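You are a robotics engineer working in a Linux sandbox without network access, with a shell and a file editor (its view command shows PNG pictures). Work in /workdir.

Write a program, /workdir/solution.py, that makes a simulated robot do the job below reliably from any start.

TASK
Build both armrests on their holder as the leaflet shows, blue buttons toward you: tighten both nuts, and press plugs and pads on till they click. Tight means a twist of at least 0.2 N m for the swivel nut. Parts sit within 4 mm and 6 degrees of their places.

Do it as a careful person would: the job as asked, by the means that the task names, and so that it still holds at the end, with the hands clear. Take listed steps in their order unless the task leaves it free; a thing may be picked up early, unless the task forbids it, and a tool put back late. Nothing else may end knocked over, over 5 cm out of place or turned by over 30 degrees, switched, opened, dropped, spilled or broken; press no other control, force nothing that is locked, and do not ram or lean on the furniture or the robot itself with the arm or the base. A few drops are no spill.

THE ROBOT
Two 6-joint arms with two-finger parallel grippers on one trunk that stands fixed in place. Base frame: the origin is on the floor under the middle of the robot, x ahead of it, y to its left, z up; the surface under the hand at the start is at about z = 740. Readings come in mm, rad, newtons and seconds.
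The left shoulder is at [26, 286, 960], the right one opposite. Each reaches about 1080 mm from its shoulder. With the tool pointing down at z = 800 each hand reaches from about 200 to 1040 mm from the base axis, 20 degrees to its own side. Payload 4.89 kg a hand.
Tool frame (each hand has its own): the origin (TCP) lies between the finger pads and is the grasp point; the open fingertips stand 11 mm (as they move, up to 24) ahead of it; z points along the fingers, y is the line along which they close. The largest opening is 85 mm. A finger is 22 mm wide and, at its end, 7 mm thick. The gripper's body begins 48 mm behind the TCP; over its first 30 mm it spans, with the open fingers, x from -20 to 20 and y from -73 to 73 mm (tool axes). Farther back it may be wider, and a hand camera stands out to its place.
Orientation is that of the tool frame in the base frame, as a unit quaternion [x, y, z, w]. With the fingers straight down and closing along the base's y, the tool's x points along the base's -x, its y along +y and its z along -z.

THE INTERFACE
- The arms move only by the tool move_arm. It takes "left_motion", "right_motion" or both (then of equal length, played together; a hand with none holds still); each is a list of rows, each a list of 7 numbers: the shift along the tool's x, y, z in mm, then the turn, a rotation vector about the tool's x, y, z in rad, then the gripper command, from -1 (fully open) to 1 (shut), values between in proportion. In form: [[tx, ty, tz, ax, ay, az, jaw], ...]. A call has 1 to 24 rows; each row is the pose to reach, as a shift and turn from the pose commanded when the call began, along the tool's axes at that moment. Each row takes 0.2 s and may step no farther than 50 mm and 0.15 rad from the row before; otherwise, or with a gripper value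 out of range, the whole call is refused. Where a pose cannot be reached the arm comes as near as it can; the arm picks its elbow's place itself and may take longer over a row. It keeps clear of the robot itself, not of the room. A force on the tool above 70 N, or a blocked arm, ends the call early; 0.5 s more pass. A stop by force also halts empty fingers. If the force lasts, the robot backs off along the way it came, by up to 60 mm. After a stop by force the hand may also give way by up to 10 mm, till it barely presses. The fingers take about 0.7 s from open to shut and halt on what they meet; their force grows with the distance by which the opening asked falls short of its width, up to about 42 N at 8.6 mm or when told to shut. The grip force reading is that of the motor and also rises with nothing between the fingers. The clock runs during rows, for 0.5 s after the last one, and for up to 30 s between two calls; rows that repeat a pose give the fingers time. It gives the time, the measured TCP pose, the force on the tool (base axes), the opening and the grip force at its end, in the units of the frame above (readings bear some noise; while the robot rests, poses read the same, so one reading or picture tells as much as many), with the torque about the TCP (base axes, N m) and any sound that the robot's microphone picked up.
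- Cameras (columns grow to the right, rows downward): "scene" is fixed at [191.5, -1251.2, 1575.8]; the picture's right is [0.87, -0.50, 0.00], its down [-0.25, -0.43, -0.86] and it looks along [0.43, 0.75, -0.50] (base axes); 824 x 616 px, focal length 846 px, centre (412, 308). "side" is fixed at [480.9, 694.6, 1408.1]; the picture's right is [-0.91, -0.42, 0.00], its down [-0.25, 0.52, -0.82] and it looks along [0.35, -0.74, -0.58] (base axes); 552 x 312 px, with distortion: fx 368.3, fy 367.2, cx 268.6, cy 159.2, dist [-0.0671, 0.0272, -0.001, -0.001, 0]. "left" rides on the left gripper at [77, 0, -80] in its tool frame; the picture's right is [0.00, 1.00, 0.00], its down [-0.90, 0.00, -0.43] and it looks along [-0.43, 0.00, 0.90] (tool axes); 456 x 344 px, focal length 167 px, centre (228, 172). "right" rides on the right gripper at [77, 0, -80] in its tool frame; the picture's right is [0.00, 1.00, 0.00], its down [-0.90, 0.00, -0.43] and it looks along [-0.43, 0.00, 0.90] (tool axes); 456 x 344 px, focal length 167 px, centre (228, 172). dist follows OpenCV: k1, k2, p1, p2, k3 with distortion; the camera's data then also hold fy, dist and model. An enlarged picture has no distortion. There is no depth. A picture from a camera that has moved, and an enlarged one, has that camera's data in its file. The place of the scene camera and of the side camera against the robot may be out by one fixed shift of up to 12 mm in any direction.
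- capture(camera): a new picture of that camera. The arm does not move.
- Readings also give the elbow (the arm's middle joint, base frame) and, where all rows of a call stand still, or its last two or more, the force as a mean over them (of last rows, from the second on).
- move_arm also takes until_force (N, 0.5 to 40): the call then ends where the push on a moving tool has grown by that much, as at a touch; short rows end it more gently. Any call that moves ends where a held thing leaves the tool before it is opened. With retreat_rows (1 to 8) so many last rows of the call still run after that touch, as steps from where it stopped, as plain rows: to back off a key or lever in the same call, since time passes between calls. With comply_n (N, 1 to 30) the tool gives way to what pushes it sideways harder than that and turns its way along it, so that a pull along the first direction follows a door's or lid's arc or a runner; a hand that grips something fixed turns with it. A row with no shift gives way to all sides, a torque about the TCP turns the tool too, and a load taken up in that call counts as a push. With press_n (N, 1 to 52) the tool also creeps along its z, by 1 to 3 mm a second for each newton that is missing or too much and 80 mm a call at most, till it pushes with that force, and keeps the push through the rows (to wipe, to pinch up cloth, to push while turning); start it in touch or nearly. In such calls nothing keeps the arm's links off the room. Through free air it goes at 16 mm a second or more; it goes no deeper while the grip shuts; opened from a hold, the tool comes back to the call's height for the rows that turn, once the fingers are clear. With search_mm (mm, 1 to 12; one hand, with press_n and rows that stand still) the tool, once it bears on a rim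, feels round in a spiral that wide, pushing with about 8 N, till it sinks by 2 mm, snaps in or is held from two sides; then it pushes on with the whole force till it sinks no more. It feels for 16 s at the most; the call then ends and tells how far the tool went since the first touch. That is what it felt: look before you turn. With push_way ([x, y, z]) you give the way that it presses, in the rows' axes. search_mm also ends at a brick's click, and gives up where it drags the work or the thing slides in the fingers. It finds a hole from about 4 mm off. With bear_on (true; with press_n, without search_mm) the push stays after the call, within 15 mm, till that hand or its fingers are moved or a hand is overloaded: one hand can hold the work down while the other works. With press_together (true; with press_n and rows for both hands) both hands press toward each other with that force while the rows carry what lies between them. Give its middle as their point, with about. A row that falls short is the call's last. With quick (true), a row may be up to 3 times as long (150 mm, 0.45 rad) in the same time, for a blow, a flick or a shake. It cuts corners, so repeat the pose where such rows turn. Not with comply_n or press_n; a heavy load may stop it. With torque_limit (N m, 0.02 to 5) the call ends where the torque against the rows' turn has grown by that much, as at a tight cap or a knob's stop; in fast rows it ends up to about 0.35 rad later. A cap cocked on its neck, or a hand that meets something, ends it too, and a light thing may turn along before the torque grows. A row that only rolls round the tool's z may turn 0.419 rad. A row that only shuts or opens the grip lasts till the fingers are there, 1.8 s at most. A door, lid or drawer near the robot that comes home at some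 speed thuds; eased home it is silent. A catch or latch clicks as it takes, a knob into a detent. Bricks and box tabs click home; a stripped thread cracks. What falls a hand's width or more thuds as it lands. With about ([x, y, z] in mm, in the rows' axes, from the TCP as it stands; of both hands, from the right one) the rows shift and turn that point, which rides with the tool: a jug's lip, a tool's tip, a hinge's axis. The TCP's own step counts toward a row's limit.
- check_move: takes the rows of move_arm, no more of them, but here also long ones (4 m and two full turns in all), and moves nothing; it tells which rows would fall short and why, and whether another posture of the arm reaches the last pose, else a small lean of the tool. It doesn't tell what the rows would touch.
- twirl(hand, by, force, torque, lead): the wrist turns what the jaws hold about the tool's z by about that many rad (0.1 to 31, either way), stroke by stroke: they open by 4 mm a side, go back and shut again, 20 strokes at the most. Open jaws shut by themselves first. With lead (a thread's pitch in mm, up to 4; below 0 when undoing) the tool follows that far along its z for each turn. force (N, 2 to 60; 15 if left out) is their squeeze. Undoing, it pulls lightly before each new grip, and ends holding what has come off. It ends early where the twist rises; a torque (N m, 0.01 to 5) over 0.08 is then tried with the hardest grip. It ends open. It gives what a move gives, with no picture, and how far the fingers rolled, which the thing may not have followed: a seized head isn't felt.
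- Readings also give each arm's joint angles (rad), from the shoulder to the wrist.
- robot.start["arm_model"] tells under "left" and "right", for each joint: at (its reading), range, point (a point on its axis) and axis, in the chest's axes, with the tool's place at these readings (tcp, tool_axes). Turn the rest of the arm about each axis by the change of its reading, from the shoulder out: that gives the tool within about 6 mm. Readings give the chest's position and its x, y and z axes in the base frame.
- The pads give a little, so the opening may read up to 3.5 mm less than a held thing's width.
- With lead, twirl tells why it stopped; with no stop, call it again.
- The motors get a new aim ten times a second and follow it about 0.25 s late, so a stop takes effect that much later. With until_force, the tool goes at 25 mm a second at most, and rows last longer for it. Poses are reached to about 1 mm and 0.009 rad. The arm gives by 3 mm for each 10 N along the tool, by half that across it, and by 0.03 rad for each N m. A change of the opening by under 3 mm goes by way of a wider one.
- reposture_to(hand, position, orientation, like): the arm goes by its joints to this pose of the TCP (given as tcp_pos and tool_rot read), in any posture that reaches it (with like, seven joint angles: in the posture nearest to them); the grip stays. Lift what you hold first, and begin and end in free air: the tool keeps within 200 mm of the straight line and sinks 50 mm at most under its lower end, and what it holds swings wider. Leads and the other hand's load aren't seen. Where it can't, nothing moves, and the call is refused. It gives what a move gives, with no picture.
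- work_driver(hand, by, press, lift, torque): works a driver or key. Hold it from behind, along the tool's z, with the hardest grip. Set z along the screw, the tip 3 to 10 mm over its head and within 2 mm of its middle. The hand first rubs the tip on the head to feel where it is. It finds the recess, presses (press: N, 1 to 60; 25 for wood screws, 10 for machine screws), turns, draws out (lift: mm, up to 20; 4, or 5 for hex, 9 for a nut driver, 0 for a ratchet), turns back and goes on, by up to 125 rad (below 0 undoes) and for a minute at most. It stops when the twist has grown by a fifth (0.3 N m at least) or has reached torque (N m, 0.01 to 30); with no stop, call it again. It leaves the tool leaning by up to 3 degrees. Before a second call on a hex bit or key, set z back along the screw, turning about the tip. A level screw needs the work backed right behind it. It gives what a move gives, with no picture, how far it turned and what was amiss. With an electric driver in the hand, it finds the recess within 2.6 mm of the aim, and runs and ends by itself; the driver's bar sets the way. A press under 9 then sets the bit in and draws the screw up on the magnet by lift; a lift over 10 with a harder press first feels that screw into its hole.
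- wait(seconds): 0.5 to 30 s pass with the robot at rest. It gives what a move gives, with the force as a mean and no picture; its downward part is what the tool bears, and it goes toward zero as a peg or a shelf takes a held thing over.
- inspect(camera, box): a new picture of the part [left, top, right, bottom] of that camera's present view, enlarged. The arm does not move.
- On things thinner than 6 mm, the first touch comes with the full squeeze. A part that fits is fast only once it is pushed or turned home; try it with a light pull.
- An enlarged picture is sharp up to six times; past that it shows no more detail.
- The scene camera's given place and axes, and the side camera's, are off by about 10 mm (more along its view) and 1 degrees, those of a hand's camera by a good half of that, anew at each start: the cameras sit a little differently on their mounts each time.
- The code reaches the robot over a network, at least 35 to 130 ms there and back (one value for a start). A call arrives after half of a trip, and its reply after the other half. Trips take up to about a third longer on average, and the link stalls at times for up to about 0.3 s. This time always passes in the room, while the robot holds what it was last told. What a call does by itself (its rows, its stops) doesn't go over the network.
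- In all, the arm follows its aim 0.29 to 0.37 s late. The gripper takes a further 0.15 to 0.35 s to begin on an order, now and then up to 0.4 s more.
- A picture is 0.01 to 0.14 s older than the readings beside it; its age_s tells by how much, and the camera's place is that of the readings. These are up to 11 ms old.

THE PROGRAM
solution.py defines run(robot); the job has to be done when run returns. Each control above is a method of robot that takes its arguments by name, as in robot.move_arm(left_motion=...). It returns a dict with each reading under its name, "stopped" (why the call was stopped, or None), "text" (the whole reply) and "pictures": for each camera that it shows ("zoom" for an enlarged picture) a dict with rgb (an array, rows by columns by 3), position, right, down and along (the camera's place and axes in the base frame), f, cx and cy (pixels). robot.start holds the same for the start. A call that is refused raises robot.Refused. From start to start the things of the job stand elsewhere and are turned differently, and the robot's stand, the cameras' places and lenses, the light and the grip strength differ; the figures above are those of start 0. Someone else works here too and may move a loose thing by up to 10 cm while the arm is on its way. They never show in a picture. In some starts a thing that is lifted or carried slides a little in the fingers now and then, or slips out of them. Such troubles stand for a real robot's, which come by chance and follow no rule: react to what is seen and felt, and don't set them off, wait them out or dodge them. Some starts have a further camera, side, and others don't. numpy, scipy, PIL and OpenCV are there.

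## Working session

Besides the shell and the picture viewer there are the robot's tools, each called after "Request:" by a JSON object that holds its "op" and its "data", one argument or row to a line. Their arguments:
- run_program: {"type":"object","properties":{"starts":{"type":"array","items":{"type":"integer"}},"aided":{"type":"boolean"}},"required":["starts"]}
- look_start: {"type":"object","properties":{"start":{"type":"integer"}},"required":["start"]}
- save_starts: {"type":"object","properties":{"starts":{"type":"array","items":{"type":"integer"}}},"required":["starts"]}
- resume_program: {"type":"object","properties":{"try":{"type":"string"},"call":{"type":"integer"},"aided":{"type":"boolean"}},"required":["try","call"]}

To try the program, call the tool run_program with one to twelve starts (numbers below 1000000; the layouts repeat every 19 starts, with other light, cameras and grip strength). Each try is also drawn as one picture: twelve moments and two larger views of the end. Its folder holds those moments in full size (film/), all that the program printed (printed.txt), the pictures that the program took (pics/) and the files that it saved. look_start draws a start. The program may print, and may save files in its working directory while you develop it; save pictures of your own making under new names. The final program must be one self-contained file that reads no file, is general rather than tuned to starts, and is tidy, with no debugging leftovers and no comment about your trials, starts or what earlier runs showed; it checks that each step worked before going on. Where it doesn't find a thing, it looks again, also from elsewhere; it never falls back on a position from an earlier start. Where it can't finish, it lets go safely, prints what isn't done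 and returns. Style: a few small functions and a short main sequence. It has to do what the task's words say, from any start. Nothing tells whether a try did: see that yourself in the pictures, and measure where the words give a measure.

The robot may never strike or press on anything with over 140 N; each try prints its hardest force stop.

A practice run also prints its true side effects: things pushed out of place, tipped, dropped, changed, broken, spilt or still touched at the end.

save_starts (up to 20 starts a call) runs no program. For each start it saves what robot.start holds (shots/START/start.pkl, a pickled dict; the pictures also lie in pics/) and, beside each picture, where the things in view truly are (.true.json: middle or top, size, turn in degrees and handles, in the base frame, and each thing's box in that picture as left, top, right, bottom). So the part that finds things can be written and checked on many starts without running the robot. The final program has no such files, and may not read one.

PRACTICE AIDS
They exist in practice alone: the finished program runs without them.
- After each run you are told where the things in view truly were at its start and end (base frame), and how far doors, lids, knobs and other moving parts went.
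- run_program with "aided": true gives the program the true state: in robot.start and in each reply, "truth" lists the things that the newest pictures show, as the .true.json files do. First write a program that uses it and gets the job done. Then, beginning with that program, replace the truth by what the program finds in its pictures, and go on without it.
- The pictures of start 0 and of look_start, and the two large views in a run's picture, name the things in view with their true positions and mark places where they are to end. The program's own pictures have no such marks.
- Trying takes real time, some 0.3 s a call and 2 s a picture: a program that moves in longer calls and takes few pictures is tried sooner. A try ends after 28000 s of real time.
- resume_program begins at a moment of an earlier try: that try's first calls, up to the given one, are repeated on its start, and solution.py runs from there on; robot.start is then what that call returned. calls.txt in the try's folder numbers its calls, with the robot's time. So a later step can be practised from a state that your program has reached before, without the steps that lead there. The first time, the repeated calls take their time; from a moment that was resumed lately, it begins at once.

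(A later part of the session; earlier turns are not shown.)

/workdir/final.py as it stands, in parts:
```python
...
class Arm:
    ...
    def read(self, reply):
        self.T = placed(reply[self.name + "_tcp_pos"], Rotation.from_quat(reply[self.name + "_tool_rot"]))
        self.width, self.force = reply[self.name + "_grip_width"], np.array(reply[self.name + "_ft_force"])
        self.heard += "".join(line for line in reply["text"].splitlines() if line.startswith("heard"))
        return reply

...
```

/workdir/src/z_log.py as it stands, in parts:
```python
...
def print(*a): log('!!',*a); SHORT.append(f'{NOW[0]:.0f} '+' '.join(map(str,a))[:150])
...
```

Request:
{"op": "run_program", "data": {
  "starts": [13,14,15,17,18,9,1,2,3,4,5,6],
  "aided": true
}}

```text
start 13: the program ran to its end; ended at 1023 s after 450 calls; force stops 0; side effects: arm sleeve1 on the floor; picture: runs/020_start13/film.png
truly, at the start (base frame, mm): armrest column middle [853.0, 316.0, 796.0], turned -42.0 degrees; guide collar middle [662.0, -15.0, 748.0], turned 135.0 degrees; armrest sleeve middle [989.0, 349.0, 821.0], turned 174.0 degrees; swivel latch middle [673.0, 361.0, 753.0], turned -143.0 degrees; swivel disc middle [889.0, 500.0, 744.0], turned -33.0 degrees; swivel plate middle [925.0, 29.0, 749.0], turned -38.0 degrees; brass spacer middle [737.0, -71.0, 744.0], turned 180.0 degrees; armrest column middle [1080.0, -350.0, 796.0], turned -123.0 degrees; guide collar middle [812.0, -444.0, 748.0], turned 67.0 degrees; armrest sleeve middle [810.0, -363.0, 821.0], turned 93.0 degrees; swivel latch middle [714.0, -180.0, 753.0], turned -99.0 degrees; swivel disc middle [540.0, -161.0, 744.0], turned -84.0 degrees; swivel plate middle [874.0, -283.0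, 749.0], turned -88.0 degrees; brass spacer middle [925.0, -124.0, 744.0], turned -93.0 degrees; glide plug middle [733.0, 309.0, 750.0], turned -101.0 degrees; swivel nut middle [718.0, 115.0, 747.0], turned -7.0 degrees
truly, at the end (base frame, mm): armrest column middle [853.0, 316.0, 796.0], turned -42.0 degrees; guide collar middle [662.0, -15.0, 748.0], turned 135.0 degrees; armrest sleeve middle [989.0, 349.0, 821.0], turned 174.0 degrees; swivel latch middle [673.0, 361.0, 753.0], turned -143.0 degrees; swivel disc middle [889.0, 500.0, 744.0], turned -33.0 degrees; swivel plate middle [925.0, 29.0, 749.0], turned -38.0 degrees; brass spacer middle [737.0, -71.0, 744.0], turned 180.0 degrees; armrest column middle [670.0, -555.0, 796.0], turned 149.0 degrees; guide collar middle [812.0, -444.0, 748.0], turned 67.0 degrees; armrest sleeve middle [203.0, -229.0, 21.0], turned -169.0 degrees; swivel latch middle [714.0, -180.0, 753.0], turned -99.0 degrees; swivel disc middle [525.0, -276.0, 744.0], turned -87.0 degrees; swivel plate middle [874.0, -283.0, 749.0], turned -88.0 degrees; brass spacer middle [454.0, -89.0, 744.0], turned -38.0 degrees; glide plug middle [554.0, 189.0, 750.0], turned -3.0 degrees; swivel nut middle [583.0, 284.0, 747.0], turned 158.0 degrees
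310 spacer OK 104
435 nut OK 124
499 disc OK 64
608 column OK 109
670 pad OK 62
748 plug OK 78
1023 sleeve FAIL ['sleeve', 'disc'] 276

start 14: the program ran to its end; ended at 637 s after 227 calls; force stops 0; side effects: none; picture: runs/020_start14/film.png
truly, at the start (base frame, mm): armrest column middle [861.0, 414.0, 796.0], turned 118.0 degrees; guide collar middle [600.0, 77.0, 748.0], turned -48.0 degrees; armrest sleeve middle [999.0, 431.0, 821.0], turned -64.0 degrees; swivel latch middle [747.0, -212.0, 753.0], turned 90.0 degrees; swivel disc middle [607.0, 350.0, 744.0], turned -134.0 degrees; swivel plate middle [905.0, 311.0, 749.0], turned 85.0 degrees; brass spacer middle [861.0, -2.0, 744.0], turned 121.0 degrees; armrest column middle [582.0, -295.0, 796.0], turned -10.0 degrees; guide collar middle [803.0, -121.0, 748.0], turned 147.0 degrees; armrest sleeve middle [1105.0, -337.0, 821.0], turned 97.0 degrees; swivel latch middle [889.0, -309.0, 753.0], turned -117.0 degrees; swivel disc middle [666.0, -144.0, 744.0], turned -48.0 degrees; swivel plate middle [916.0, -221.0, 749.0], turned -95.0 degrees; brass spacer middle [539.0, -95.0, 744.0], turned 28.0 degrees; glide plug middle [875.0, 124.0, 750.0], turned 40.0 degrees; swivel nut middle [570.0, 219.0, 747.0], turned 29.0 degrees
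truly, at the end (base frame, mm): armrest column middle [861.0, 414.0, 796.0], turned 118.0 degrees; guide collar middle [600.0, 77.0, 748.0], turned -48.0 degrees; armrest sleeve middle [999.0, 431.0, 821.0], turned -64.0 degrees; swivel latch middle [747.0, -212.0, 753.0], turned 90.0 degrees; swivel disc middle [607.0, 350.0, 744.0], turned -134.0 degrees; swivel plate middle [905.0, 311.0, 749.0], turned 85.0 degrees; brass spacer middle [861.0, -2.0, 744.0], turned 121.0 degrees; armrest column middle [582.0, -295.0, 796.0], turned -10.0 degrees; guide collar middle [803.0, -121.0, 748.0], turned 147.0 degrees; armrest sleeve middle [1105.0, -337.0, 821.0], turned 97.0 degrees; swivel latch middle [889.0, -309.0, 753.0], turned -117.0 degrees; swivel disc middle [666.0, -144.0, 744.0], turned -48.0 degrees; swivel plate middle [765.0, -453.0, 749.0], turned -55.0 degrees; brass spacer middle [539.0, -95.0, 744.0], turned 28.0 degrees; glide plug middle [875.0, 124.0, 750.0], turned 40.0 degrees; swivel nut middle [570.0, 219.0, 747.0], turned 29.0 degrees
185 plate OK 84
637 plug FAIL ['plug'] 452

start 15: the program ran to its end; ended at 811 s after 324 calls; force stops 0; side effects: none; picture: runs/020_start15/film.png
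truly, at the start (base frame, mm): armrest column middle [781.0, 420.0, 796.0], turned 15.0 degrees; guide collar middle [759.0, 197.0, 748.0], turned 71.0 degrees; armrest sleeve middle [1025.0, 361.0, 821.0], turned 171.0 degrees; swivel latch middle [970.0, 46.0, 753.0], turned 131.0 degrees; swivel disc middle [743.0, 87.0, 744.0], turned 130.0 degrees; swivel plate middle [898.0, 231.0, 749.0], turned 66.0 degrees; brass spacer middle [651.0, -99.0, 744.0], turned 162.0 degrees; armrest column middle [1022.0, -387.0, 796.0], turned 74.0 degrees; guide collar middle [862.0, -419.0, 748.0], turned 3.0 degrees; armrest sleeve middle [598.0, -413.0, 821.0], turned 29.0 degrees; swivel latch middle [716.0, -143.0, 753.0], turned 127.0 degrees; swivel disc middle [799.0, -433.0, 744.0], turned -26.0 degrees; swivel plate middle [521.0, -146.0, 749.0], turned 48.0 degrees; brass spacer middle [919.0, -59.0, 744.0], turned 35.0 degrees; glide plug middle [936.0, 327.0, 750.0], turned 86.0 degrees; swivel nut middle [641.0, 5.0, 747.0], turned 163.0 degrees
truly, at the end (base frame, mm): armrest column middle [796.0, 469.0, 796.0], turned 60.0 degrees; guide collar middle [759.0, 197.0, 748.0], turned 71.0 degrees; armrest sleeve middle [604.0, 454.0, 821.0], turned -148.0 degrees; swivel latch middle [970.0, 46.0, 753.0], turned 131.0 degrees; swivel disc middle [743.0, 87.0, 744.0], turned 130.0 degrees; swivel plate middle [898.0, 231.0, 749.0], turned 66.0 degrees; brass spacer middle [651.0, -99.0, 744.0], turned 162.0 degrees; armrest column middle [1022.0, -387.0, 796.0], turned 74.0 degrees; guide collar middle [697.0, -294.0, 748.0], turned -178.0 degrees; armrest sleeve middle [598.0, -416.0, 821.0], turned 30.0 degrees; swivel latch middle [716.0, -143.0,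 753.0], turned 127.0 degrees; swivel disc middle [799.0, -433.0, 744.0], turned -26.0 degrees; swivel plate middle [547.0, 29.0, 749.0], turned 61.0 degrees; brass spacer middle [532.0, -220.0, 744.0], turned -170.0 degrees; glide plug middle [745.0, 295.0, 750.0], turned -120.0 degrees; swivel nut middle [663.0, 57.0, 747.0], turned 163.0 degrees
298 column OK 116
327 harness the nut is not in the fingers
382 nut OK 84
457 plate OK 75
523 pad OK 66
646 plug OK 123
760 spacer OK 115
810 collar OK 50

start 17: the program ran to its end; ended at 1008 s after 419 calls; force stops 0; side effects: none; picture: runs/020_start17/film.png
truly, at the start (base frame, mm): armrest column middle [697.0, 280.0, 796.0], turned -156.0 degrees; guide collar middle [909.0, -86.0, 748.0], turned 134.0 degrees; armrest sleeve middle [1027.0, 257.0, 821.0], turned -22.0 degrees; swivel latch middle [681.0, -172.0, 753.0], turned 147.0 degrees; swivel disc middle [676.0, 406.0, 744.0], turned -37.0 degrees; swivel plate middle [868.0, 245.0, 749.0], turned -126.0 degrees; brass spacer middle [569.0, -62.0, 744.0], turned -26.0 degrees; armrest column middle [1017.0, -369.0, 796.0], turned 100.0 degrees; guide collar middle [891.0, -178.0, 748.0], turned -120.0 degrees; armrest sleeve middle [810.0, -542.0, 821.0], turned 92.0 degrees; swivel latch middle [840.0, -51.0, 753.0], turned -176.0 degrees; swivel disc middle [544.0, -157.0, 744.0], turned 129.0 degrees; swivel plate middle [897.0, -392.0, 749.0], turned 15.0 degrees; brass spacer middle [681.0, -86.0, 744.0], turned 29.0 degrees; glide plug middle [566.0, 137.0, 750.0], turned 158.0 degrees; swivel nut middle [649.0, 112.0, 747.0], turned -159.0 degrees
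truly, at the end (base frame, mm): armrest column middle [697.0, 280.0, 796.0], turned -156.0 degrees; guide collar middle [909.0, -86.0, 748.0], turned 134.0 degrees; armrest sleeve middle [1027.0, 257.0, 821.0], turned -22.0 degrees; swivel latch middle [681.0, -172.0, 753.0], turned 147.0 degrees; swivel disc middle [676.0, 406.0, 744.0], turned -37.0 degrees; swivel plate middle [868.0, 245.0, 749.0], turned -126.0 degrees; brass spacer middle [569.0, -62.0, 744.0], turned -26.0 degrees; armrest column middle [1017.0, -369.0, 796.0], turned 100.0 degrees; guide collar middle [891.0, -178.0, 748.0], turned -120.0 degrees; armrest sleeve middle [810.0, -542.0, 821.0], turned 92.0 degrees; swivel latch middle [840.0, -51.0, 753.0], turned -176.0 degrees; swivel disc middle [544.0, -157.0, 744.0], turned 129.0 degrees; swivel plate middle [783.0, -362.0, 764.0], turned -155.0 degrees; brass spacer middle [681.0, -86.0, 744.0], turned 29.0 degrees; glide plug middle [566.0, 137.0, 750.0], turned 158.0 degrees; swivel nut middle [435.0, 84.0, 747.0], turned -104.0 degrees
255 nut OK 152
1008 plate FAIL ['plate'] 753

start 18: the program ran to its end; ended at 1116 s after 463 calls; force stops 0; side effects: none; picture: runs/020_start18/film.png
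truly, at the start (base frame, mm): armrest column middle [994.0, 157.0, 796.0], turned 96.0 degrees; guide collar middle [469.0, -34.0, 748.0], turned -71.0 degrees; armrest sleeve middle [876.0, 314.0, 821.0], turned -29.0 degrees; swivel latch middle [864.0, -246.0, 753.0], turned 153.0 degrees; swivel disc middle [698.0, 234.0, 744.0], turned 120.0 degrees; swivel plate middle [794.0, 130.0, 749.0], turned -113.0 degrees; brass spacer middle [569.0, 239.0, 744.0], turned -43.0 degrees; armrest column middle [1096.0, -453.0, 796.0], turned 168.0 degrees; guide collar middle [657.0, -562.0, 748.0], turned 49.0 degrees; armrest sleeve middle [949.0, -546.0, 821.0], turned -84.0 degrees; swivel latch middle [521.0, -424.0, 753.0], turned 47.0 degrees; swivel disc middle [598.0, -306.0, 744.0], turned -152.0 degrees; swivel plate middle [839.0, -426.0, 749.0], turned -93.0 degrees; brass spacer middle [662.0, -231.0, 744.0], turned -157.0 degrees; glide plug middle [631.0, 202.0, 750.0], turned 5.0 degrees; swivel nut middle [893.0, -39.0, 747.0], turned 131.0 degrees
truly, at the end (base frame, mm): armrest column middle [995.0, 158.0, 796.0], turned 97.0 degrees; guide collar middle [469.0, -34.0, 748.0], turned -71.0 degrees; armrest sleeve middle [876.0, 314.0, 821.0], turned -29.0 degrees; swivel latch middle [864.0, -246.0, 753.0], turned 153.0 degrees; swivel disc middle [698.0, 234.0, 744.0], turned 120.0 degrees; swivel plate middle [794.0, 130.0, 749.0], turned -113.0 degrees; brass spacer middle [569.0, 239.0, 744.0], turned -43.0 degrees; armrest column middle [1096.0, -453.0, 796.0], turned 168.0 degrees; guide collar middle [657.0, -562.0, 748.0], turned 49.0 degrees; armrest sleeve middle [949.0, -546.0, 821.0], turned -84.0 degrees; swivel latch middle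 [521.0, -424.0, 753.0], turned 47.0 degrees; swivel disc middle [395.0, -364.0, 744.0], turned -158.0 degrees; swivel plate middle [839.0, -426.0, 749.0], turned -93.0 degrees; brass spacer middle [662.0, -231.0, 744.0], turned -157.0 degrees; glide plug middle [375.0, 206.0, 750.0], turned -59.0 degrees; swivel nut middle [893.0, -39.0, 747.0], turned 131.0 degrees
659 pad FAIL [] 553
686 harness the column is not in the fingers
712 column OK 52
773 disc OK 62
1116 plug FAIL ['plug'] 342

start 9: the program ran to its end; ended at 751 s after 326 calls; force stops 0; side effects: none; picture: runs/020_start9/film.png
truly, at the start (base frame, mm): armrest column middle [993.0, 281.0, 796.0], turned -96.0 degrees; guide collar middle [633.0, 160.0, 748.0], turned 0.0 degrees; armrest sleeve middle [841.0, 438.0, 821.0], turned 134.0 degrees; swivel latch middle [778.0, 143.0, 753.0], turned 101.0 degrees; swivel disc middle [604.0, 275.0, 744.0], turned 44.0 degrees; swivel plate middle [911.0, 170.0, 749.0], turned -103.0 degrees; brass spacer middle [596.0, -147.0, 744.0], turned 169.0 degrees; armrest column middle [718.0, -613.0, 796.0], turned -120.0 degrees; guide collar middle [911.0, -576.0, 748.0], turned -34.0 degrees; armrest sleeve middle [1015.0, -484.0, 821.0], turned 64.0 degrees; swivel latch middle [563.0, -309.0, 753.0], turned 4.0 degrees; swivel disc middle [810.0, -633.0, 744.0], turned 66.0 degrees; swivel plate middle [859.0, -428.0, 749.0], turned 63.0 degrees; brass spacer middle [825.0, -106.0, 744.0], turned -96.0 degrees; glide plug middle [604.0, -66.0, 750.0], turned -59.0 degrees; swivel nut middle [879.0, -15.0, 747.0], turned 170.0 degrees
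truly, at the end (base frame, mm): armrest column middle [993.0, 281.0, 796.0], turned -96.0 degrees; guide collar middle [633.0, 160.0, 748.0], turned 0.0 degrees; armrest sleeve middle [841.0, 439.0, 821.0], turned 134.0 degrees; swivel latch middle [778.0, 143.0, 753.0], turned 101.0 degrees; swivel disc middle [604.0, 275.0, 744.0], turned 44.0 degrees; swivel plate middle [771.0, 393.0, 749.0], turned -106.0 degrees; brass spacer middle [556.0, -195.0, 744.0], turned 53.0 degrees; armrest column middle [475.0, -527.0, 763.0], turned -7.0 degrees; guide collar middle [911.0, -576.0, 748.0], turned -34.0 degrees; armrest sleeve middle [1015.0, -484.0, 821.0], turned 64.0 degrees; swivel latch middle [563.0, -309.0, 753.0], turned 4.0 degrees; swivel disc middle [810.0, -633.0, 744.0], turned 66.0 degrees; swivel plate middle [859.0, -428.0, 749.0], turned 63.0 degrees; brass spacer middle [825.0, -106.0, 744.0], turned -96.0 degrees; glide plug middle [495.0, -38.0, 750.0], turned -1.0 degrees; swivel nut middle [879.0, -15.0, 747.0], turned 170.0 degrees
228 spacer OK 124
283 plate OK 55
372 plug OK 89
751 column FAIL ['column'] 379

start 1: the program ran to its end; ended at 1033 s after 440 calls; force stops 0; side effects: arm sleeve0 on the floor; picture: runs/020_start1/film.png
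truly, at the start (base frame, mm): armrest column middle [1027.0, 386.0, 796.0], turned -153.0 degrees; guide collar middle [562.0, 174.0, 748.0], turned 72.0 degrees; armrest sleeve middle [852.0, 440.0, 821.0], turned -114.0 degrees; swivel latch middle [712.0, -3.0, 753.0], turned -62.0 degrees; swivel disc middle [657.0, 398.0, 744.0], turned -33.0 degrees; swivel plate middle [793.0, 285.0, 749.0], turned -97.0 degrees; brass spacer middle [596.0, 319.0, 744.0], turned -69.0 degrees; armrest column middle [939.0, -45.0, 796.0], turned -73.0 degrees; guide collar middle [616.0, -328.0, 748.0], turned 17.0 degrees; armrest sleeve middle [957.0, -419.0, 821.0], turned 53.0 degrees; swivel latch middle [830.0, -497.0, 753.0], turned 135.0 degrees; swivel disc middle [838.0, -394.0, 744.0], turned 65.0 degrees; swivel plate middle [942.0, -290.0, 749.0], turned -68.0 degrees; brass spacer middle [675.0, -222.0, 744.0], turned 114.0 degrees; glide plug middle [632.0, -17.0, 750.0], turned 109.0 degrees; swivel nut middle [920.0, 342.0, 747.0], turned 22.0 degrees
truly, at the end (base frame, mm): armrest column middle [1027.0, 386.0, 796.0], turned -153.0 degrees; guide collar middle [569.0, 176.0, 748.0], turned 72.0 degrees; armrest sleeve middle [872.0, 766.0, 21.0], turned 9.0 degrees; swivel latch middle [712.0, -3.0, 753.0], turned -62.0 degrees; swivel disc middle [657.0, 398.0, 744.0], turned -33.0 degrees; swivel plate middle [509.0, 339.0, 749.0], turned -62.0 degrees; brass spacer middle [584.0, 241.0, 744.0], turned -114.0 degrees; armrest column middle [939.0, -45.0, 796.0], turned -73.0 degrees; guide collar middle [616.0, -328.0, 748.0], turned 17.0 degrees; armrest sleeve middle [957.0, -419.0, 821.0], turned 53.0 degrees; swivel latch middle [757.0,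 -441.0, 753.0], turned 147.0 degrees; swivel disc middle [838.0, -394.0, 744.0], turned 65.0 degrees; swivel plate middle [942.0, -290.0, 749.0], turned -68.0 degrees; brass spacer middle [675.0, -222.0, 744.0], turned 114.0 degrees; glide plug middle [632.0, -17.0, 750.0], turned 109.0 degrees; swivel nut middle [684.0, 234.0, 747.0], turned 12.0 degrees
solution.py:1398: UserWarning: Gimbal lock detected. Setting third angle to zero since it is not possible to uniquely determine all angles.
  wrap('restage',lambda bench,m:log('restage',mv(m)))
296 nut OK 191
358 pad OK 61
425 spacer OK 67
447 harness the latch is not in the fingers
497 latch OK 72
567 plug OK 70
775 plate OK 208
1033 sleeve FAIL ['sleeve', 'collar'] 258

start 2: the program ran to its end; ended at 1152 s after 484 calls; force stops 0; side effects: none; picture: runs/020_start2/film.png
truly, at the start (base frame, mm): armrest column middle [545.0, 158.0, 796.0], turned -8.0 degrees; guide collar middle [663.0, 1.0, 748.0], turned 114.0 degrees; armrest sleeve middle [975.0, 290.0, 821.0], turned -12.0 degrees; swivel latch middle [746.0, 275.0, 753.0], turned 81.0 degrees; swivel disc middle [896.0, 188.0, 744.0], turned -142.0 degrees; swivel plate middle [1027.0, 101.0, 749.0], turned -98.0 degrees; brass spacer middle [864.0, 276.0, 744.0], turned -71.0 degrees; armrest column middle [1008.0, -478.0, 796.0], turned -104.0 degrees; guide collar middle [644.0, -231.0, 748.0], turned -96.0 degrees; armrest sleeve middle [648.0, -628.0, 821.0], turned 21.0 degrees; swivel latch middle [567.0, -402.0, 753.0], turned -27.0 degrees; swivel disc middle [604.0, -491.0, 744.0], turned -51.0 degrees; swivel plate middle [846.0, -444.0, 749.0], turned -85.0 degrees; brass spacer middle [647.0, -387.0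, 744.0], turned -138.0 degrees; glide plug middle [789.0, 109.0, 750.0], turned 47.0 degrees; swivel nut middle [517.0, 248.0, 747.0], turned -133.0 degrees
truly, at the end (base frame, mm): armrest column middle [483.0, 222.0, 763.0], turned 34.0 degrees; guide collar middle [663.0, 1.0, 748.0], turned 114.0 degrees; armrest sleeve middle [975.0, 290.0, 821.0], turned -12.0 degrees; swivel latch middle [746.0, 275.0, 753.0], turned 81.0 degrees; swivel disc middle [896.0, 188.0, 744.0], turned -142.0 degrees; swivel plate middle [1027.0, 101.0, 749.0], turned -98.0 degrees; brass spacer middle [864.0, 276.0, 744.0], turned -71.0 degrees; armrest column middle [1008.0, -478.0, 796.0], turned -104.0 degrees; guide collar middle [644.0, -231.0, 748.0], turned -96.0 degrees; armrest sleeve middle [648.0, -628.0, 821.0], turned 21.0 degrees; swivel latch middle [510.0, -310.0, 753.0], turned -150.0 degrees; swivel disc middle [604.0, -491.0, 744.0], turned -51.0 degrees; swivel plate middle [728.0, -447.0, 749.0], turned 92.0 degrees; brass spacer middle [647.0, -387.0, 744.0], turned -138.0 degrees; glide plug middle [789.0, 109.0, 750.0], turned 47.0 degrees; swivel nut middle [523.0, 253.0, 747.0], turned -130.0 degrees
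298 latch OK 191
583 nut OK 285
748 plug OK 165
802 pad OK 54
1050 plate OK 247
         ~~~~~~~~~~^^^^^^^^^^^^^^
  File "solution.py", line 497, in follow
    return self.play(poses + [last] * (rest or not poses), **options)
           ~~~~~~~~~^^^^^^^^^^^^^^^^^^^^^^^^^^^^^^^^^^^^^^^^^^^^^^^^^
  File "solution.py", line 479, in play
    if self.read(self.robot.move_arm(**{self.name + "_motion": rows}, **options))["stopped"]:
       ~~~~~~~~~^^^^^^^^^^^^^^^^^^^^^^^^^^^^^^^^^^^^^^^^^^^^^^^^^^^^^^^^^^^^^^^^^
  File "solution.py", line 1375, in _r
    if r['t']>CAP[0]: raise RuntimeError('time cap')
                      ^^^^^^^^^^^^^^^^^^^^^^^^^^^^^^
RuntimeError: time cap

start 3: the program ran to its end; ended at 1069 s after 462 calls; force stops 0; side effects: arm collar1 on the floor; picture: runs/020_start3/film.png
truly, at the start (base frame, mm): armrest column middle [1063.0, 382.0, 796.0], turned -153.0 degrees; guide collar middle [712.0, 34.0, 748.0], turned -43.0 degrees; armrest sleeve middle [901.0, 380.0, 821.0], turned 138.0 degrees; swivel latch middle [791.0, 129.0, 753.0], turned -69.0 degrees; swivel disc middle [584.0, 311.0, 744.0], turned -99.0 degrees; swivel plate middle [953.0, 259.0, 749.0], turned -90.0 degrees; brass spacer middle [576.0, 181.0, 744.0], turned 71.0 degrees; armrest column middle [777.0, -197.0, 796.0], turned -17.0 degrees; guide collar middle [608.0, -398.0, 748.0], turned -141.0 degrees; armrest sleeve middle [1069.0, -417.0, 821.0], turned 81.0 degrees; swivel latch middle [761.0, -351.0, 753.0], turned -63.0 degrees; swivel disc middle [826.0, -417.0, 744.0], turned 114.0 degrees; swivel plate middle [922.0, -289.0, 749.0], turned -93.0 degrees; brass spacer middle [576.0, -223.0, 744.0], turned -91.0 degrees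; glide plug middle [805.0, 415.0, 750.0], turned -3.0 degrees; swivel nut middle [914.0, 512.0, 747.0], turned 97.0 degrees
truly, at the end (base frame, mm): armrest column middle [1063.0, 382.0, 796.0], turned -153.0 degrees; guide collar middle [712.0, 34.0, 748.0], turned -43.0 degrees; armrest sleeve middle [901.0, 380.0, 821.0], turned 138.0 degrees; swivel latch middle [791.0, 129.0, 753.0], turned -69.0 degrees; swivel disc middle [584.0, 311.0, 744.0], turned -99.0 degrees; swivel plate middle [953.0, 259.0, 749.0], turned -90.0 degrees; brass spacer middle [576.0, 181.0, 744.0], turned 71.0 degrees; armrest column middle [777.0, -196.0, 796.0], turned -17.0 degrees; guide collar middle [282.0, -528.0, 8.0], turned -168.0 degrees; armrest sleeve middle [1069.0, -417.0, 821.0], turned 81.0 degrees; swivel latch middle [562.0, -114.0, 753.0], turned -61.0 degrees; swivel disc middle [826.0, -417.0, 744.0], turned 114.0 degrees; swivel plate middle [698.0, -327.0, 749.0], turned -77.0 degrees; brass spacer middle [576.0, -223.0, 744.0], turned -91.0 degrees; glide plug middle [595.0, 445.0, 750.0], turned 30.0 degrees; swivel nut middle [914.0, 512.0, 747.0], turned 97.0 degrees
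244 plug OK 140
330 pad OK 86
432 latch OK 102
498 nut OK 67
651 plate OK 153
1069 collar FAIL ['collar', 'spacer'] 418

start 4: the program ran to its end; ended at 958 s after 377 calls; force stops 0; side effects: none; picture: runs/020_start4/film.png
truly, at the start (base frame, mm): armrest column middle [949.0, 285.0, 796.0], turned -97.0 degrees; guide collar middle [490.0, 144.0, 748.0], turned -59.0 degrees; armrest sleeve middle [823.0, 474.0, 821.0], turned -56.0 degrees; swivel latch middle [673.0, -47.0, 753.0], turned 73.0 degrees; swivel disc middle [589.0, 202.0, 744.0], turned 79.0 degrees; swivel plate middle [704.0, 354.0, 749.0], turned -160.0 degrees; brass spacer middle [909.0, 405.0, 744.0], turned -89.0 degrees; armrest column middle [775.0, -556.0, 796.0], turned 147.0 degrees; guide collar middle [597.0, -49.0, 748.0], turned 71.0 degrees; armrest sleeve middle [690.0, -415.0, 821.0], turned 52.0 degrees; swivel latch middle [479.0, -254.0, 753.0], turned 116.0 degrees; swivel disc middle [1027.0, -314.0, 744.0], turned 130.0 degrees; swivel plate middle [756.0, -286.0, 749.0], turned -88.0 degrees; brass spacer middle [616.0, 60.0, 744.0], turned 37.0 degrees; glide plug middle [886.0, 79.0, 750.0], turned -97.0 degrees; swivel nut middle [586.0, 139.0, 747.0], turned -32.0 degrees
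truly, at the end (base frame, mm): armrest column middle [519.0, 468.0, 796.0], turned 30.0 degrees; guide collar middle [490.0, 144.0, 748.0], turned -59.0 degrees; armrest sleeve middle [835.0, 461.0, 821.0], turned -27.0 degrees; swivel latch middle [673.0, -47.0, 753.0], turned 73.0 degrees; swivel disc middle [589.0, 202.0, 744.0], turned 79.0 degrees; swivel plate middle [627.0, 454.0, 749.0], turned -77.0 degrees; brass spacer middle [746.0, 260.0, 744.0], turned -105.0 degrees; armrest column middle [775.0, -556.0, 796.0], turned 147.0 degrees; guide collar middle [597.0, -49.0, 748.0], turned 71.0 degrees; armrest sleeve middle [684.0, -414.0, 821.0], turned 52.0 degrees; swivel latch middle [487.0, -238.0, 753.0], turned 120.0 degrees; swivel disc middle [1027.0, -314.0, 744.0], turned 130.0 degrees; swivel plate middle [756.0, -286.0, 749.0], turned -88.0 degrees; brass spacer middle [616.0, 60.0, 744.0], turned 37.0 degrees; glide plug middle [886.0, 79.0, 750.0], turned -97.0 degrees; swivel nut middle [586.0, 139.0, 747.0], turned -32.0 degrees
671 latch OK 129
693 harness the sleeve is not in the fingers
720 sleeve OK 50
755 harness the pad is not in the fingers
790 pad OK 70
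849 spacer OK 59
899 plate OK 50
958 nut OK 59

start 5: the program ran to its end; ended at 1026 s after 417 calls; force stops 0; side effects: none; picture: runs/020_start5/film.png
truly, at the start (base frame, mm): armrest column middle [901.0, 107.0, 796.0], turned -5.0 degrees; guide collar middle [601.0, 253.0, 748.0], turned 145.0 degrees; armrest sleeve middle [855.0, 371.0, 821.0], turned 28.0 degrees; swivel latch middle [949.0, 34.0, 753.0], turned -83.0 degrees; swivel disc middle [776.0, 178.0, 744.0], turned 16.0 degrees; swivel plate middle [939.0, 198.0, 749.0], turned -94.0 degrees; brass spacer middle [891.0, 10.0, 744.0], turned 6.0 degrees; armrest column middle [691.0, -592.0, 796.0], turned 73.0 degrees; guide collar middle [582.0, -241.0, 748.0], turned 149.0 degrees; armrest sleeve middle [900.0, -531.0, 821.0], turned -98.0 degrees; swivel latch middle [937.0, -7.0, 753.0], turned -152.0 degrees; swivel disc middle [688.0, -308.0, 744.0], turned -139.0 degrees; swivel plate middle [833.0, -372.0, 749.0], turned -43.0 degrees; brass spacer middle [1018.0, -308.0, 744.0], turned -171.0 degrees; glide plug middle [762.0, 311.0, 750.0], turned -117.0 degrees; swivel nut middle [718.0, -6.0, 747.0], turned -33.0 degrees
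truly, at the end (base frame, mm): armrest column middle [901.0, 107.0, 796.0], turned -5.0 degrees; guide collar middle [601.0, 253.0, 748.0], turned 145.0 degrees; armrest sleeve middle [855.0, 371.0, 821.0], turned 28.0 degrees; swivel latch middle [649.0, 293.0, 753.0], turned -139.0 degrees; swivel disc middle [776.0, 178.0, 744.0], turned 16.0 degrees; swivel plate middle [645.0, 419.0, 749.0], turned 104.0 degrees; brass spacer middle [891.0, 10.0, 744.0], turned 6.0 degrees; armrest column middle [694.0, -529.0, 796.0], turned 120.0 degrees; guide collar middle [622.0, -187.0, 748.0], turned 131.0 degrees; armrest sleeve middle [879.0, -510.0, 761.0], turned 152.0 degrees; swivel latch middle [937.0, -7.0, 753.0], turned -152.0 degrees; swivel disc middle [688.0, -308.0, 744.0], turned -139.0 degrees; swivel plate middle [833.0, -372.0, 749.0], turned -43.0 degrees; brass spacer middle [1018.0, -308.0, 744.0], turned -171.0 degrees; glide plug middle [762.0, 311.0, 750.0], turned -117.0 degrees; swivel nut middle [684.0, 335.0, 747.0], turned 15.0 degrees
240 plate OK 134
366 pad OK 127
473 column OK 106
669 nut OK 197
740 latch OK 70
1026 sleeve FAIL ['sleeve'] 286

start 6: the program ran to its end; ended at 513 s after 219 calls; force stops 0; side effects: arm sleeve0 on the floor; picture: runs/020_start6/film.png
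truly, at the start (base frame, mm): armrest column middle [997.0, 347.0, 796.0], turned 172.0 degrees; guide collar middle [596.0, 217.0, 748.0], turned -134.0 degrees; armrest sleeve middle [877.0, 481.0, 821.0], turned 70.0 degrees; swivel latch middle [747.0, -148.0, 753.0], turned 171.0 degrees; swivel disc middle [574.0, 336.0, 744.0], turned -2.0 degrees; swivel plate middle [811.0, 304.0, 749.0], turned -106.0 degrees; brass spacer middle [891.0, -77.0, 744.0], turned -102.0 degrees; armrest column middle [767.0, -509.0, 796.0], turned 172.0 degrees; guide collar middle [1019.0, -416.0, 748.0], turned -158.0 degrees; armrest sleeve middle [614.0, -316.0, 821.0], turned -101.0 degrees; swivel latch middle [795.0, -452.0, 753.0], turned -156.0 degrees; swivel disc middle [1013.0, -224.0, 744.0], turned -123.0 degrees; swivel plate middle [827.0, -316.0, 749.0], turned -71.0 degrees; brass spacer middle [553.0, -6.0, 744.0], turned -172.0 degrees; glide plug middle [534.0, 72.0, 750.0], turned -28.0 degrees; swivel nut middle [732.0, 477.0, 747.0], turned -57.0 degrees
truly, at the end (base frame, mm): armrest column middle [997.0, 347.0, 796.0], turned 172.0 degrees; guide collar middle [596.0, 217.0, 748.0], turned -134.0 degrees; armrest sleeve middle [849.0, 904.0, 21.0], turned 13.0 degrees; swivel latch middle [747.0, -148.0, 753.0], turned 171.0 degrees; swivel disc middle [574.0, 336.0, 744.0], turned -2.0 degrees; swivel plate middle [811.0, 304.0, 749.0], turned -106.0 degrees; brass spacer middle [891.0, -77.0, 744.0], turned -102.0 degrees; armrest column middle [767.0, -509.0, 796.0], turned 172.0 degrees; guide collar middle [1019.0, -416.0, 748.0], turned -158.0 degrees; armrest sleeve middle [614.0, -316.0, 821.0], turned -101.0 degrees; swivel latch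 middle [795.0, -452.0, 753.0], turned -156.0 degrees; swivel disc middle [1013.0, -224.0, 744.0], turned -123.0 degrees; swivel plate middle [827.0, -316.0, 749.0], turned -71.0 degrees; brass spacer middle [553.0, -6.0, 744.0], turned -172.0 degrees; glide plug middle [534.0, 72.0, 750.0], turned -28.0 degrees; swivel nut middle [732.0, 477.0, 747.0], turned -57.0 degrees
513 sleeve FAIL ['sleeve'] 405
```

```bash
cd /workdir && tail -32 runs/020_start14/log.txt | cut -c1-260; echo; tail -22 runs/020_start9/log.txt | cut -c1-260
```

```text
289#115   held 43 [-7.4  0.   0.   0.  23.2  0.4]
293#117     lower 2.7 [-0.7 -0.5] F [0.6 0.3 0.6] stop
315#127   examine 44 plug [619. -80. 750.] [(array([623.1, -72. , 748.8, -30. ,  -1.2,  86.2]), array([618., -81., 749.]))] cpu 98 [([875.0, 124.0, 750.0], [23.0, 45.0, 21.0])]
315#127 restage plug arm-1 cost 24 w45 L26/60 from [623.1 -72.  748.8 -30.   -1.2  86.2] to [ 469.3 -104.5  739.7  -60.     0.     0. ]
329#130   close 47 [ 0.4  0.  -0.7 -0.1] 0.02
332#132 !! the plug is not where it was
353#142     search plug (0,) [([618.0, -81.0, 751.0], np.float64(0.55)), ([614.0, -89.0, 751.0], np.float64(0.33)), ([406.0, -63.0, 750.0], np.float64(0.16))]
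388#149   examine 52 plug [618. -81. 751.] [(array([623.1, -71.7, 751.1, -29.9,   0. ,  90. ]), array([618., -81., 751.]))] cpu 130 [([875.0, 124.0, 750.0], [23.0, 45.0, 21.0])]
388#149 update 48 4 () missing [] cpu 130
388#149 restage plug arm1 cost 25 w45 L30/60 from [623.1 -71.7 751.1 -29.9   0.   90. ] to [ 469.3 -104.5  739.7  -60.     0.     0. ]
407#153   close 55 [ 0.5  0.  -0.3  0. ] 0.02
410#155 !! the plug is not where it was
438#167     search plug (0,) [([618.0, -81.0, 751.0], np.float64(0.55)), ([613.0, -89.0, 751.0], np.float64(0.33)), ([406.0, 94.0, 750.0], np.float64(0.16))]
472#174   examine 60 plug [618. -81. 751.] [(array([623. , -72. , 748.9, -29.9,   0.1,  86.3]), array([618., -81., 750.]))] cpu 161 [([875.0, 124.0, 750.0], [23.0, 45.0, 21.0])]
472#174 update 56 4 () missing [] cpu 161
472#174 restage plug arm-1 cost 34 w45 L36/50 from [623.  -72.  748.9 -29.9   0.1  86.3] to [544.7  -4.7 739.7 -60.    0.    0. ]
486#177   close 63 [ 0.   0.  -0.5  0. ] 0.02
489#179 !! the plug is not where it was
510#189     search plug (0,) [([618.0, -81.0, 751.0], np.float64(0.58)), ([613.0, -89.0, 751.0], np.float64(0.33)), ([406.0, -211.0, 750.0], np.float64(0.16))]
545#196   examine 68 plug [618. -81. 751.] [(array([623. , -71.9, 748.8, -29.9,  -1.7,  86.5]), array([618., -81., 749.]))] cpu 192 [([875.0, 124.0, 750.0], [23.0, 45.0, 21.0])]
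545#196 update 64 4 () missing [] cpu 192
545#196 restage plug arm1 cost 35 w45 L27/60 from [623.  -71.9 748.8 -29.9  -1.7  86.5] to [ 469.3 -104.5  739.7  -60.     0.     0. ]
563#201   close 71 [ 1.   0.1 -1.6 -0.1] 0.02
567#203 !! the plug is not where it was
594#215     search plug (0,) [([618.0, -81.0, 751.0], np.float64(0.57)), ([614.0, -89.0, 751.0], np.float64(0.33)), ([406.0, -62.0, 750.0], np.float64(0.17))]
622#222   examine 76 plug [618. -81. 751.] [(array([623.1, -72. , 749.2, -29.9,  -0.8,  86.4]), array([618., -81., 750.]))] cpu 214 [([875.0, 124.0, 750.0], [23.0, 45.0, 21.0])]
622#222 update 72 4 () missing [] cpu 214
622#222 restage plug arm-1 cost 44 w45 L36/50 from [623.1 -72.  749.2 -29.9  -0.8  86.4] to [544.7  -4.7 739.7 -60.    0.    0. ]
634#225   close 79 [ 0.5 -0.   0.  -0.1] 0.02
637#227 !! the plug is not where it was
637#227 !! plug FAIL ['plug'] 452
637#227 end cpu 215

416#171     search column (0,) [([475.0, -527.0, 763.0], np.float64(0.46)), ([399.0, -741.0, 763.0], np.float64(0.14)), ([645.0, -705.0, 763.0], np.float64(0.11))]
434#178   examine 60 column [ 475. -527.  763.] [] cpu 125 [([993.0, 281.0, 796.0], [91.0, 50.0, 112.0]), ([475.0, -527.0, 763.0], [91.0, 50.0, 112.0])]
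434#178 update 56 4 () missing ['column'] cpu 126
487#209     search column (0,) [([584.0, 480.0, 763.0], np.float64(0.18)), ([629.0, 480.0, 763.0], np.float64(0.16)), ([536.0, 480.0, 763.0], np.float64(0.05))]
509#216   examine 78 column [584. 480. 763.] [] cpu 145 [([993.0, 281.0, 796.0], [91.0, 50.0, 112.0]), ([475.0, -527.0, 763.0], [91.0, 50.0, 112.0])]
509#216 update 63 15 () missing ['column'] cpu 147
563#248     search column (0,) [([839.0, 484.0, 763.0], np.float64(0.18)), ([671.0, 484.0, 763.0], np.float64(0.14)), ([719.0, 484.0, 763.0], np.float64(0.13))]
584#255   examine 96 column [839. 484. 763.] [] cpu 166 [([993.0, 281.0, 796.0], [91.0, 50.0, 112.0]), ([475.0, -527.0, 763.0], [91.0, 50.0, 112.0])]
584#255 update 81 15 () missing ['column'] cpu 167
640#287     search column (0,) [([394.0, 419.0, 763.0], np.float64(0.25)), ([393.0, 246.0, 763.0], np.float64(0.24)), ([394.0, 42.0, 763.0], np.float64(0.2))]
660#294   examine 114 column [394. 419. 763.] [] cpu 181 [([993.0, 281.0, 796.0], [91.0, 50.0, 112.0]), ([475.0, -527.0, 763.0], [91.0, 50.0, 112.0])]
679#301   examine 117 column [393. 246. 763.] [] cpu 188 [([993.0, 281.0, 796.0], [91.0, 50.0, 112.0]), ([475.0, -527.0, 763.0], [91.0, 50.0, 112.0])]
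699#308   examine 120 column [394.  42. 763.] [] cpu 194 [([993.0, 281.0, 796.0], [91.0, 50.0, 112.0]), ([475.0, -527.0, 763.0], [91.0, 50.0, 112.0])]
699#308 update 99 15 () missing ['column'] cpu 195
725#317     search column (0,) [([826.0, -201.0, 763.0], np.float64(0.07)), ([717.0, -60.0, 781.0], np.float64(0.06)), ([730.0, -262.0, 763.0], np.float64(0.06))]
725#317     search column (12,) [([734.0, -298.0, 775.0], np.float64(0.07)), ([837.0, -293.0, 793.0], np.float64(0.06)), ([734.0, -296.0, 775.0], np.float64(0.04))]
725#317 update 123 4 ([0, 12],) missing ['column'] cpu 202
751#326     search column (0,) [([718.0, 83.0, 763.0], np.float64(0.07)), ([723.0, -6.0, 781.0], np.float64(0.06)), ([750.0, -8.0, 763.0], np.float64(0.04))]
751#326     search column (12,) [([716.0, 82.0, 775.0], np.float64(0.08)), ([721.0, -24.0, 775.0], np.float64(0.07)), ([656.0, 63.0, 808.0], np.float64(0.05))]
751#326 update 127 4 ([0, 12],) missing ['column'] cpu 207
751#326 !! column FAIL ['column'] 379
751#326 end cpu 207
```

```bash
cd /workdir && cat dev/v.py; sed -n '/drop sleeve/,$p' runs/020_start5/log.txt | cut -c1-260 | head -24; echo; sed -n '/drop plug/,$p' runs/020_start18/log.txt | cut -c1-260 | head -24
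```

```text
exec(open('/workdir/dev/load.py').read())
# usage: v.py RUN idx... [-raw] [-cN]
args=[a for a in sys.argv[1:] if not a.startswith('-')]; ims=[];lab=[]
for a in args:
    if not a.replace(':','').isdigit(): O=pickle.load(open(glob.glob(f'/workdir/runs/{a}')[0]+'/views.pkl','rb')); continue
    for i in (range(*map(int,a.split(':'))) if ':' in a else [int(a)]):
        p=O[i]; v=View(p,p['mount']); im=v.rgb.copy()
        if '-raw' not in sys.argv:
            for n,T in p['fits']: draw(v,n,T,im=im)
        ims.append(im); lab.append(f"{i} {p['tag']} {p['t']:.0f}")
cols=next((int(a[2:]) for a in sys.argv if a.startswith('-c')),3)
sheet(ims,'/workdir/pics/a.png',cols,1,lab)
740#293 ==== drop sleeve
751#297   close 94 [-0.2 -0.   0.   0. ] 0.71
760#300   took w 45.7 20.4
764#302 drop at [ 765.9 -500.4  888.7  -29.9   28.3    4.9]
766#303     right [ 809.9 -537.3  993.5] w 71.4  ['heard: thud'] 
776#312     search sleeve (0,) [([878.0, -507.0, 764.0], np.float64(0.35)), ([872.0, -505.0, 764.0], np.float64(0.14)), ([680.0, -498.0, 764.0], np.float64(0.1))]
792#319   examine 99 sleeve [ 878. -507.  764.] [(array([ 804.4, -475.7,  758.9, -115.1,   -0.4,  -88.3]), array([ 878., -510.,  761.]))] cpu 202 [([855.0, 371.0, 821.0], [46.0, 104.0, 162.0]), ([877.0, -511.0, 761.0], [46.0, 104.0, 162.0])]
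792#319 update 95 4 () missing [] cpu 202
792#319 restage sleeve arm-1 cost 60 w57.5 L28/60 from [ 804.4 -475.7  758.9 -115.1   -0.4  -88.3] to [ 855.5 -543.4  743.7  -60.     0.     0. ]
804#321   close 102 [0.3 0.  0.  0. ] 0.43
817#326 !! the sleeve is not in the fingers
826#334     search sleeve (0,) [([877.0, -509.0, 764.0], np.float64(0.49)), ([873.0, -505.0, 764.0], np.float64(0.14)), ([714.0, -560.0, 821.0], np.float64(0.07))]
843#341   examine 107 sleeve [ 877. -509.  764.] [(array([ 804.9, -474.5,  758.9,   64.4,    0.1,   88.4]), array([ 878., -509.,  761.]))] cpu 216 [([855.0, 371.0, 821.0], [46.0, 104.0, 162.0]), ([878.0, -510.0, 761.0], [46.0, 104.0, 162.0])]
843#341 update 103 4 () missing [] cpu 216
843#341 restage sleeve arm-1 cost 70 w57.5 L28/60 from [ 804.9 -474.5  758.9   64.4    0.1   88.4] to [ 855.5 -543.4  743.7  120.     0.     0. ]
854#343   close 110 [-0.4 -0.   0.1  0. ] 0.43
866#348 !! the sleeve is not in the fingers
876#356     search sleeve (0,) [([877.0, -509.0, 764.0], np.float64(0.51)), ([840.0, -454.0, 764.0], np.float64(0.14)), ([873.0, -505.0, 764.0], np.float64(0.14))]
890#363   examine 115 sleeve [ 877. -509.  764.] [(array([ 805.8, -473.1,  759. , -116.4,   -0.3,  -88.5]), array([ 878., -509.,  761.]))] cpu 226 [([855.0, 371.0, 821.0], [46.0, 104.0, 162.0]), ([878.0, -510.0, 761.0], [46.0, 104.0, 162.0])]
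890#363 update 111 4 () missing [] cpu 226
890#363 restage sleeve arm-1 cost 77 w57.5 L28/60 from [ 805.8 -473.1  759.  -116.4   -0.3  -88.5] to [ 855.5 -543.4  739.7  -60.     0.     0. ]
901#365   close 118 [0.3 0.  0.3 0. ] 0.43
913#370 !! the sleeve is not in the fingers
922#378     search sleeve (0,) [([878.0, -510.0, 764.0], np.float64(0.51)), ([715.0, -560.0, 821.0], np.float64(0.08)), ([878.0, -509.0, 764.0], np.float64(0.05))]

773#328 ==== drop plug
782#331   close 97 [-1.  -0.1  0.  -0.3] 0.48
790#334   took w 23.5 33.8
796#336 drop at [445.8 185.9 864.2  59.7  37.1   4.6]
797#337     right [458.6 202.3 891.8] w 48.0  ['heard: thud'] 
816#348     search plug (0,) [([375.0, 207.0, 750.0], np.float64(0.5)), ([340.0, 472.0, 762.0], np.float64(0.34)), ([366.0, 476.0, 750.0], np.float64(0.24))]
842#355   examine 102 plug [375. 207. 750.] [(array([375.2, 206.3, 760.7,  31.6,   0. , 180. ]), array([375., 206., 750.]))] cpu 187 [([375.0, 206.0, 750.0], [23.0, 45.0, 21.0])]
842#355 update 98 4 () missing [] cpu 187
842#355 restage plug arm1 cost 32 w45 L40/65 from [375.2 206.3 760.7  31.6   0.  180. ] to [494.4 255.1 752.2 180.    0.  -75. ]
853#358   close 105 [0.1 0.  0.  0.3] 0.28
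862#364 !! the plug is not in the fingers
874#372     search plug (0,) [([375.0, 207.0, 750.0], np.float64(0.49)), ([341.0, 461.0, 762.0], np.float64(0.32)), ([363.0, 475.0, 750.0], np.float64(0.27))]
899#379   examine 110 plug [375. 207. 750.] [(array([375.2, 206.5, 760.7,  31.6,   0. , 180. ]), array([375., 206., 750.]))] cpu 206 [([375.0, 206.0, 750.0], [23.0, 45.0, 21.0])]
899#379 update 106 4 () missing [] cpu 206
899#379 restage plug arm-1 cost 33 w45 L40/65 from [375.2 206.5 760.7  31.6   0.  180. ] to [ 485.6  250.   752.2 -120.     0.   -75. ]
917#384   close 113 [0.4 0.8 0.  0.4] 0.23
925#389 !! the plug is not in the fingers
943#399     search plug (0,) [([375.0, 207.0, 750.0], np.float64(0.51)), ([340.0, 459.0, 762.0], np.float64(0.43)), ([341.0, 136.0, 762.0], np.float64(0.36))]
968#406   examine 118 plug [375. 207. 750.] [(array([375.3, 206.5, 760.7,  31.5,   0. , 180. ]), array([375., 206., 750.]))] cpu 225 [([375.0, 206.0, 750.0], [23.0, 45.0, 21.0])]
968#406 update 114 4 () missing [] cpu 225
968#406 restage plug arm1 cost 42 w45 L40/65 from [375.3 206.5 760.7  31.5   0.  180. ] to [494.4 255.1 752.2 180.    0.  -75. ]
976#408   close 121 [0.1 0.  0.  0. ] 0.29
985#414 !! the plug is not in the fingers
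997#422     search plug (0,) [([375.0, 207.0, 750.0], np.float64(0.5)), ([342.0, 461.0, 762.0], np.float64(0.32)), ([363.0, 474.0, 750.0], np.float64(0.3))]
```

```bash
cd /workdir && export OMP_NUM_THREADS=1 OPENBLAS_NUM_THREADS=1 && python dev/v.py 020_start14 47 55 020_start9 60:63 020_start5 102 020_start18 102 103 105 -c3; python - <<'E'
import re
for s,(a,b) in ((5,(321,327)),(18,(358,365))):
    L=open(f'/workdir/runs/020_start{s}/calls.txt').read().splitlines()
    for l in L[a:b]: print(l[:330])
E
```

```text
322 807.3 s move_arm
323 810.6 s move_arm
324 812.6 s move_arm
325 814.5 s move_arm
326 816.6 s move_arm
327 819.6 s move_arm
359 854.2 s move_arm
360 855.5 s move_arm
361 856.3 s move_arm
362 858.0 s move_arm
363 859.7 s move_arm
364 861.7 s move_arm
365 864.8 s move_arm
```

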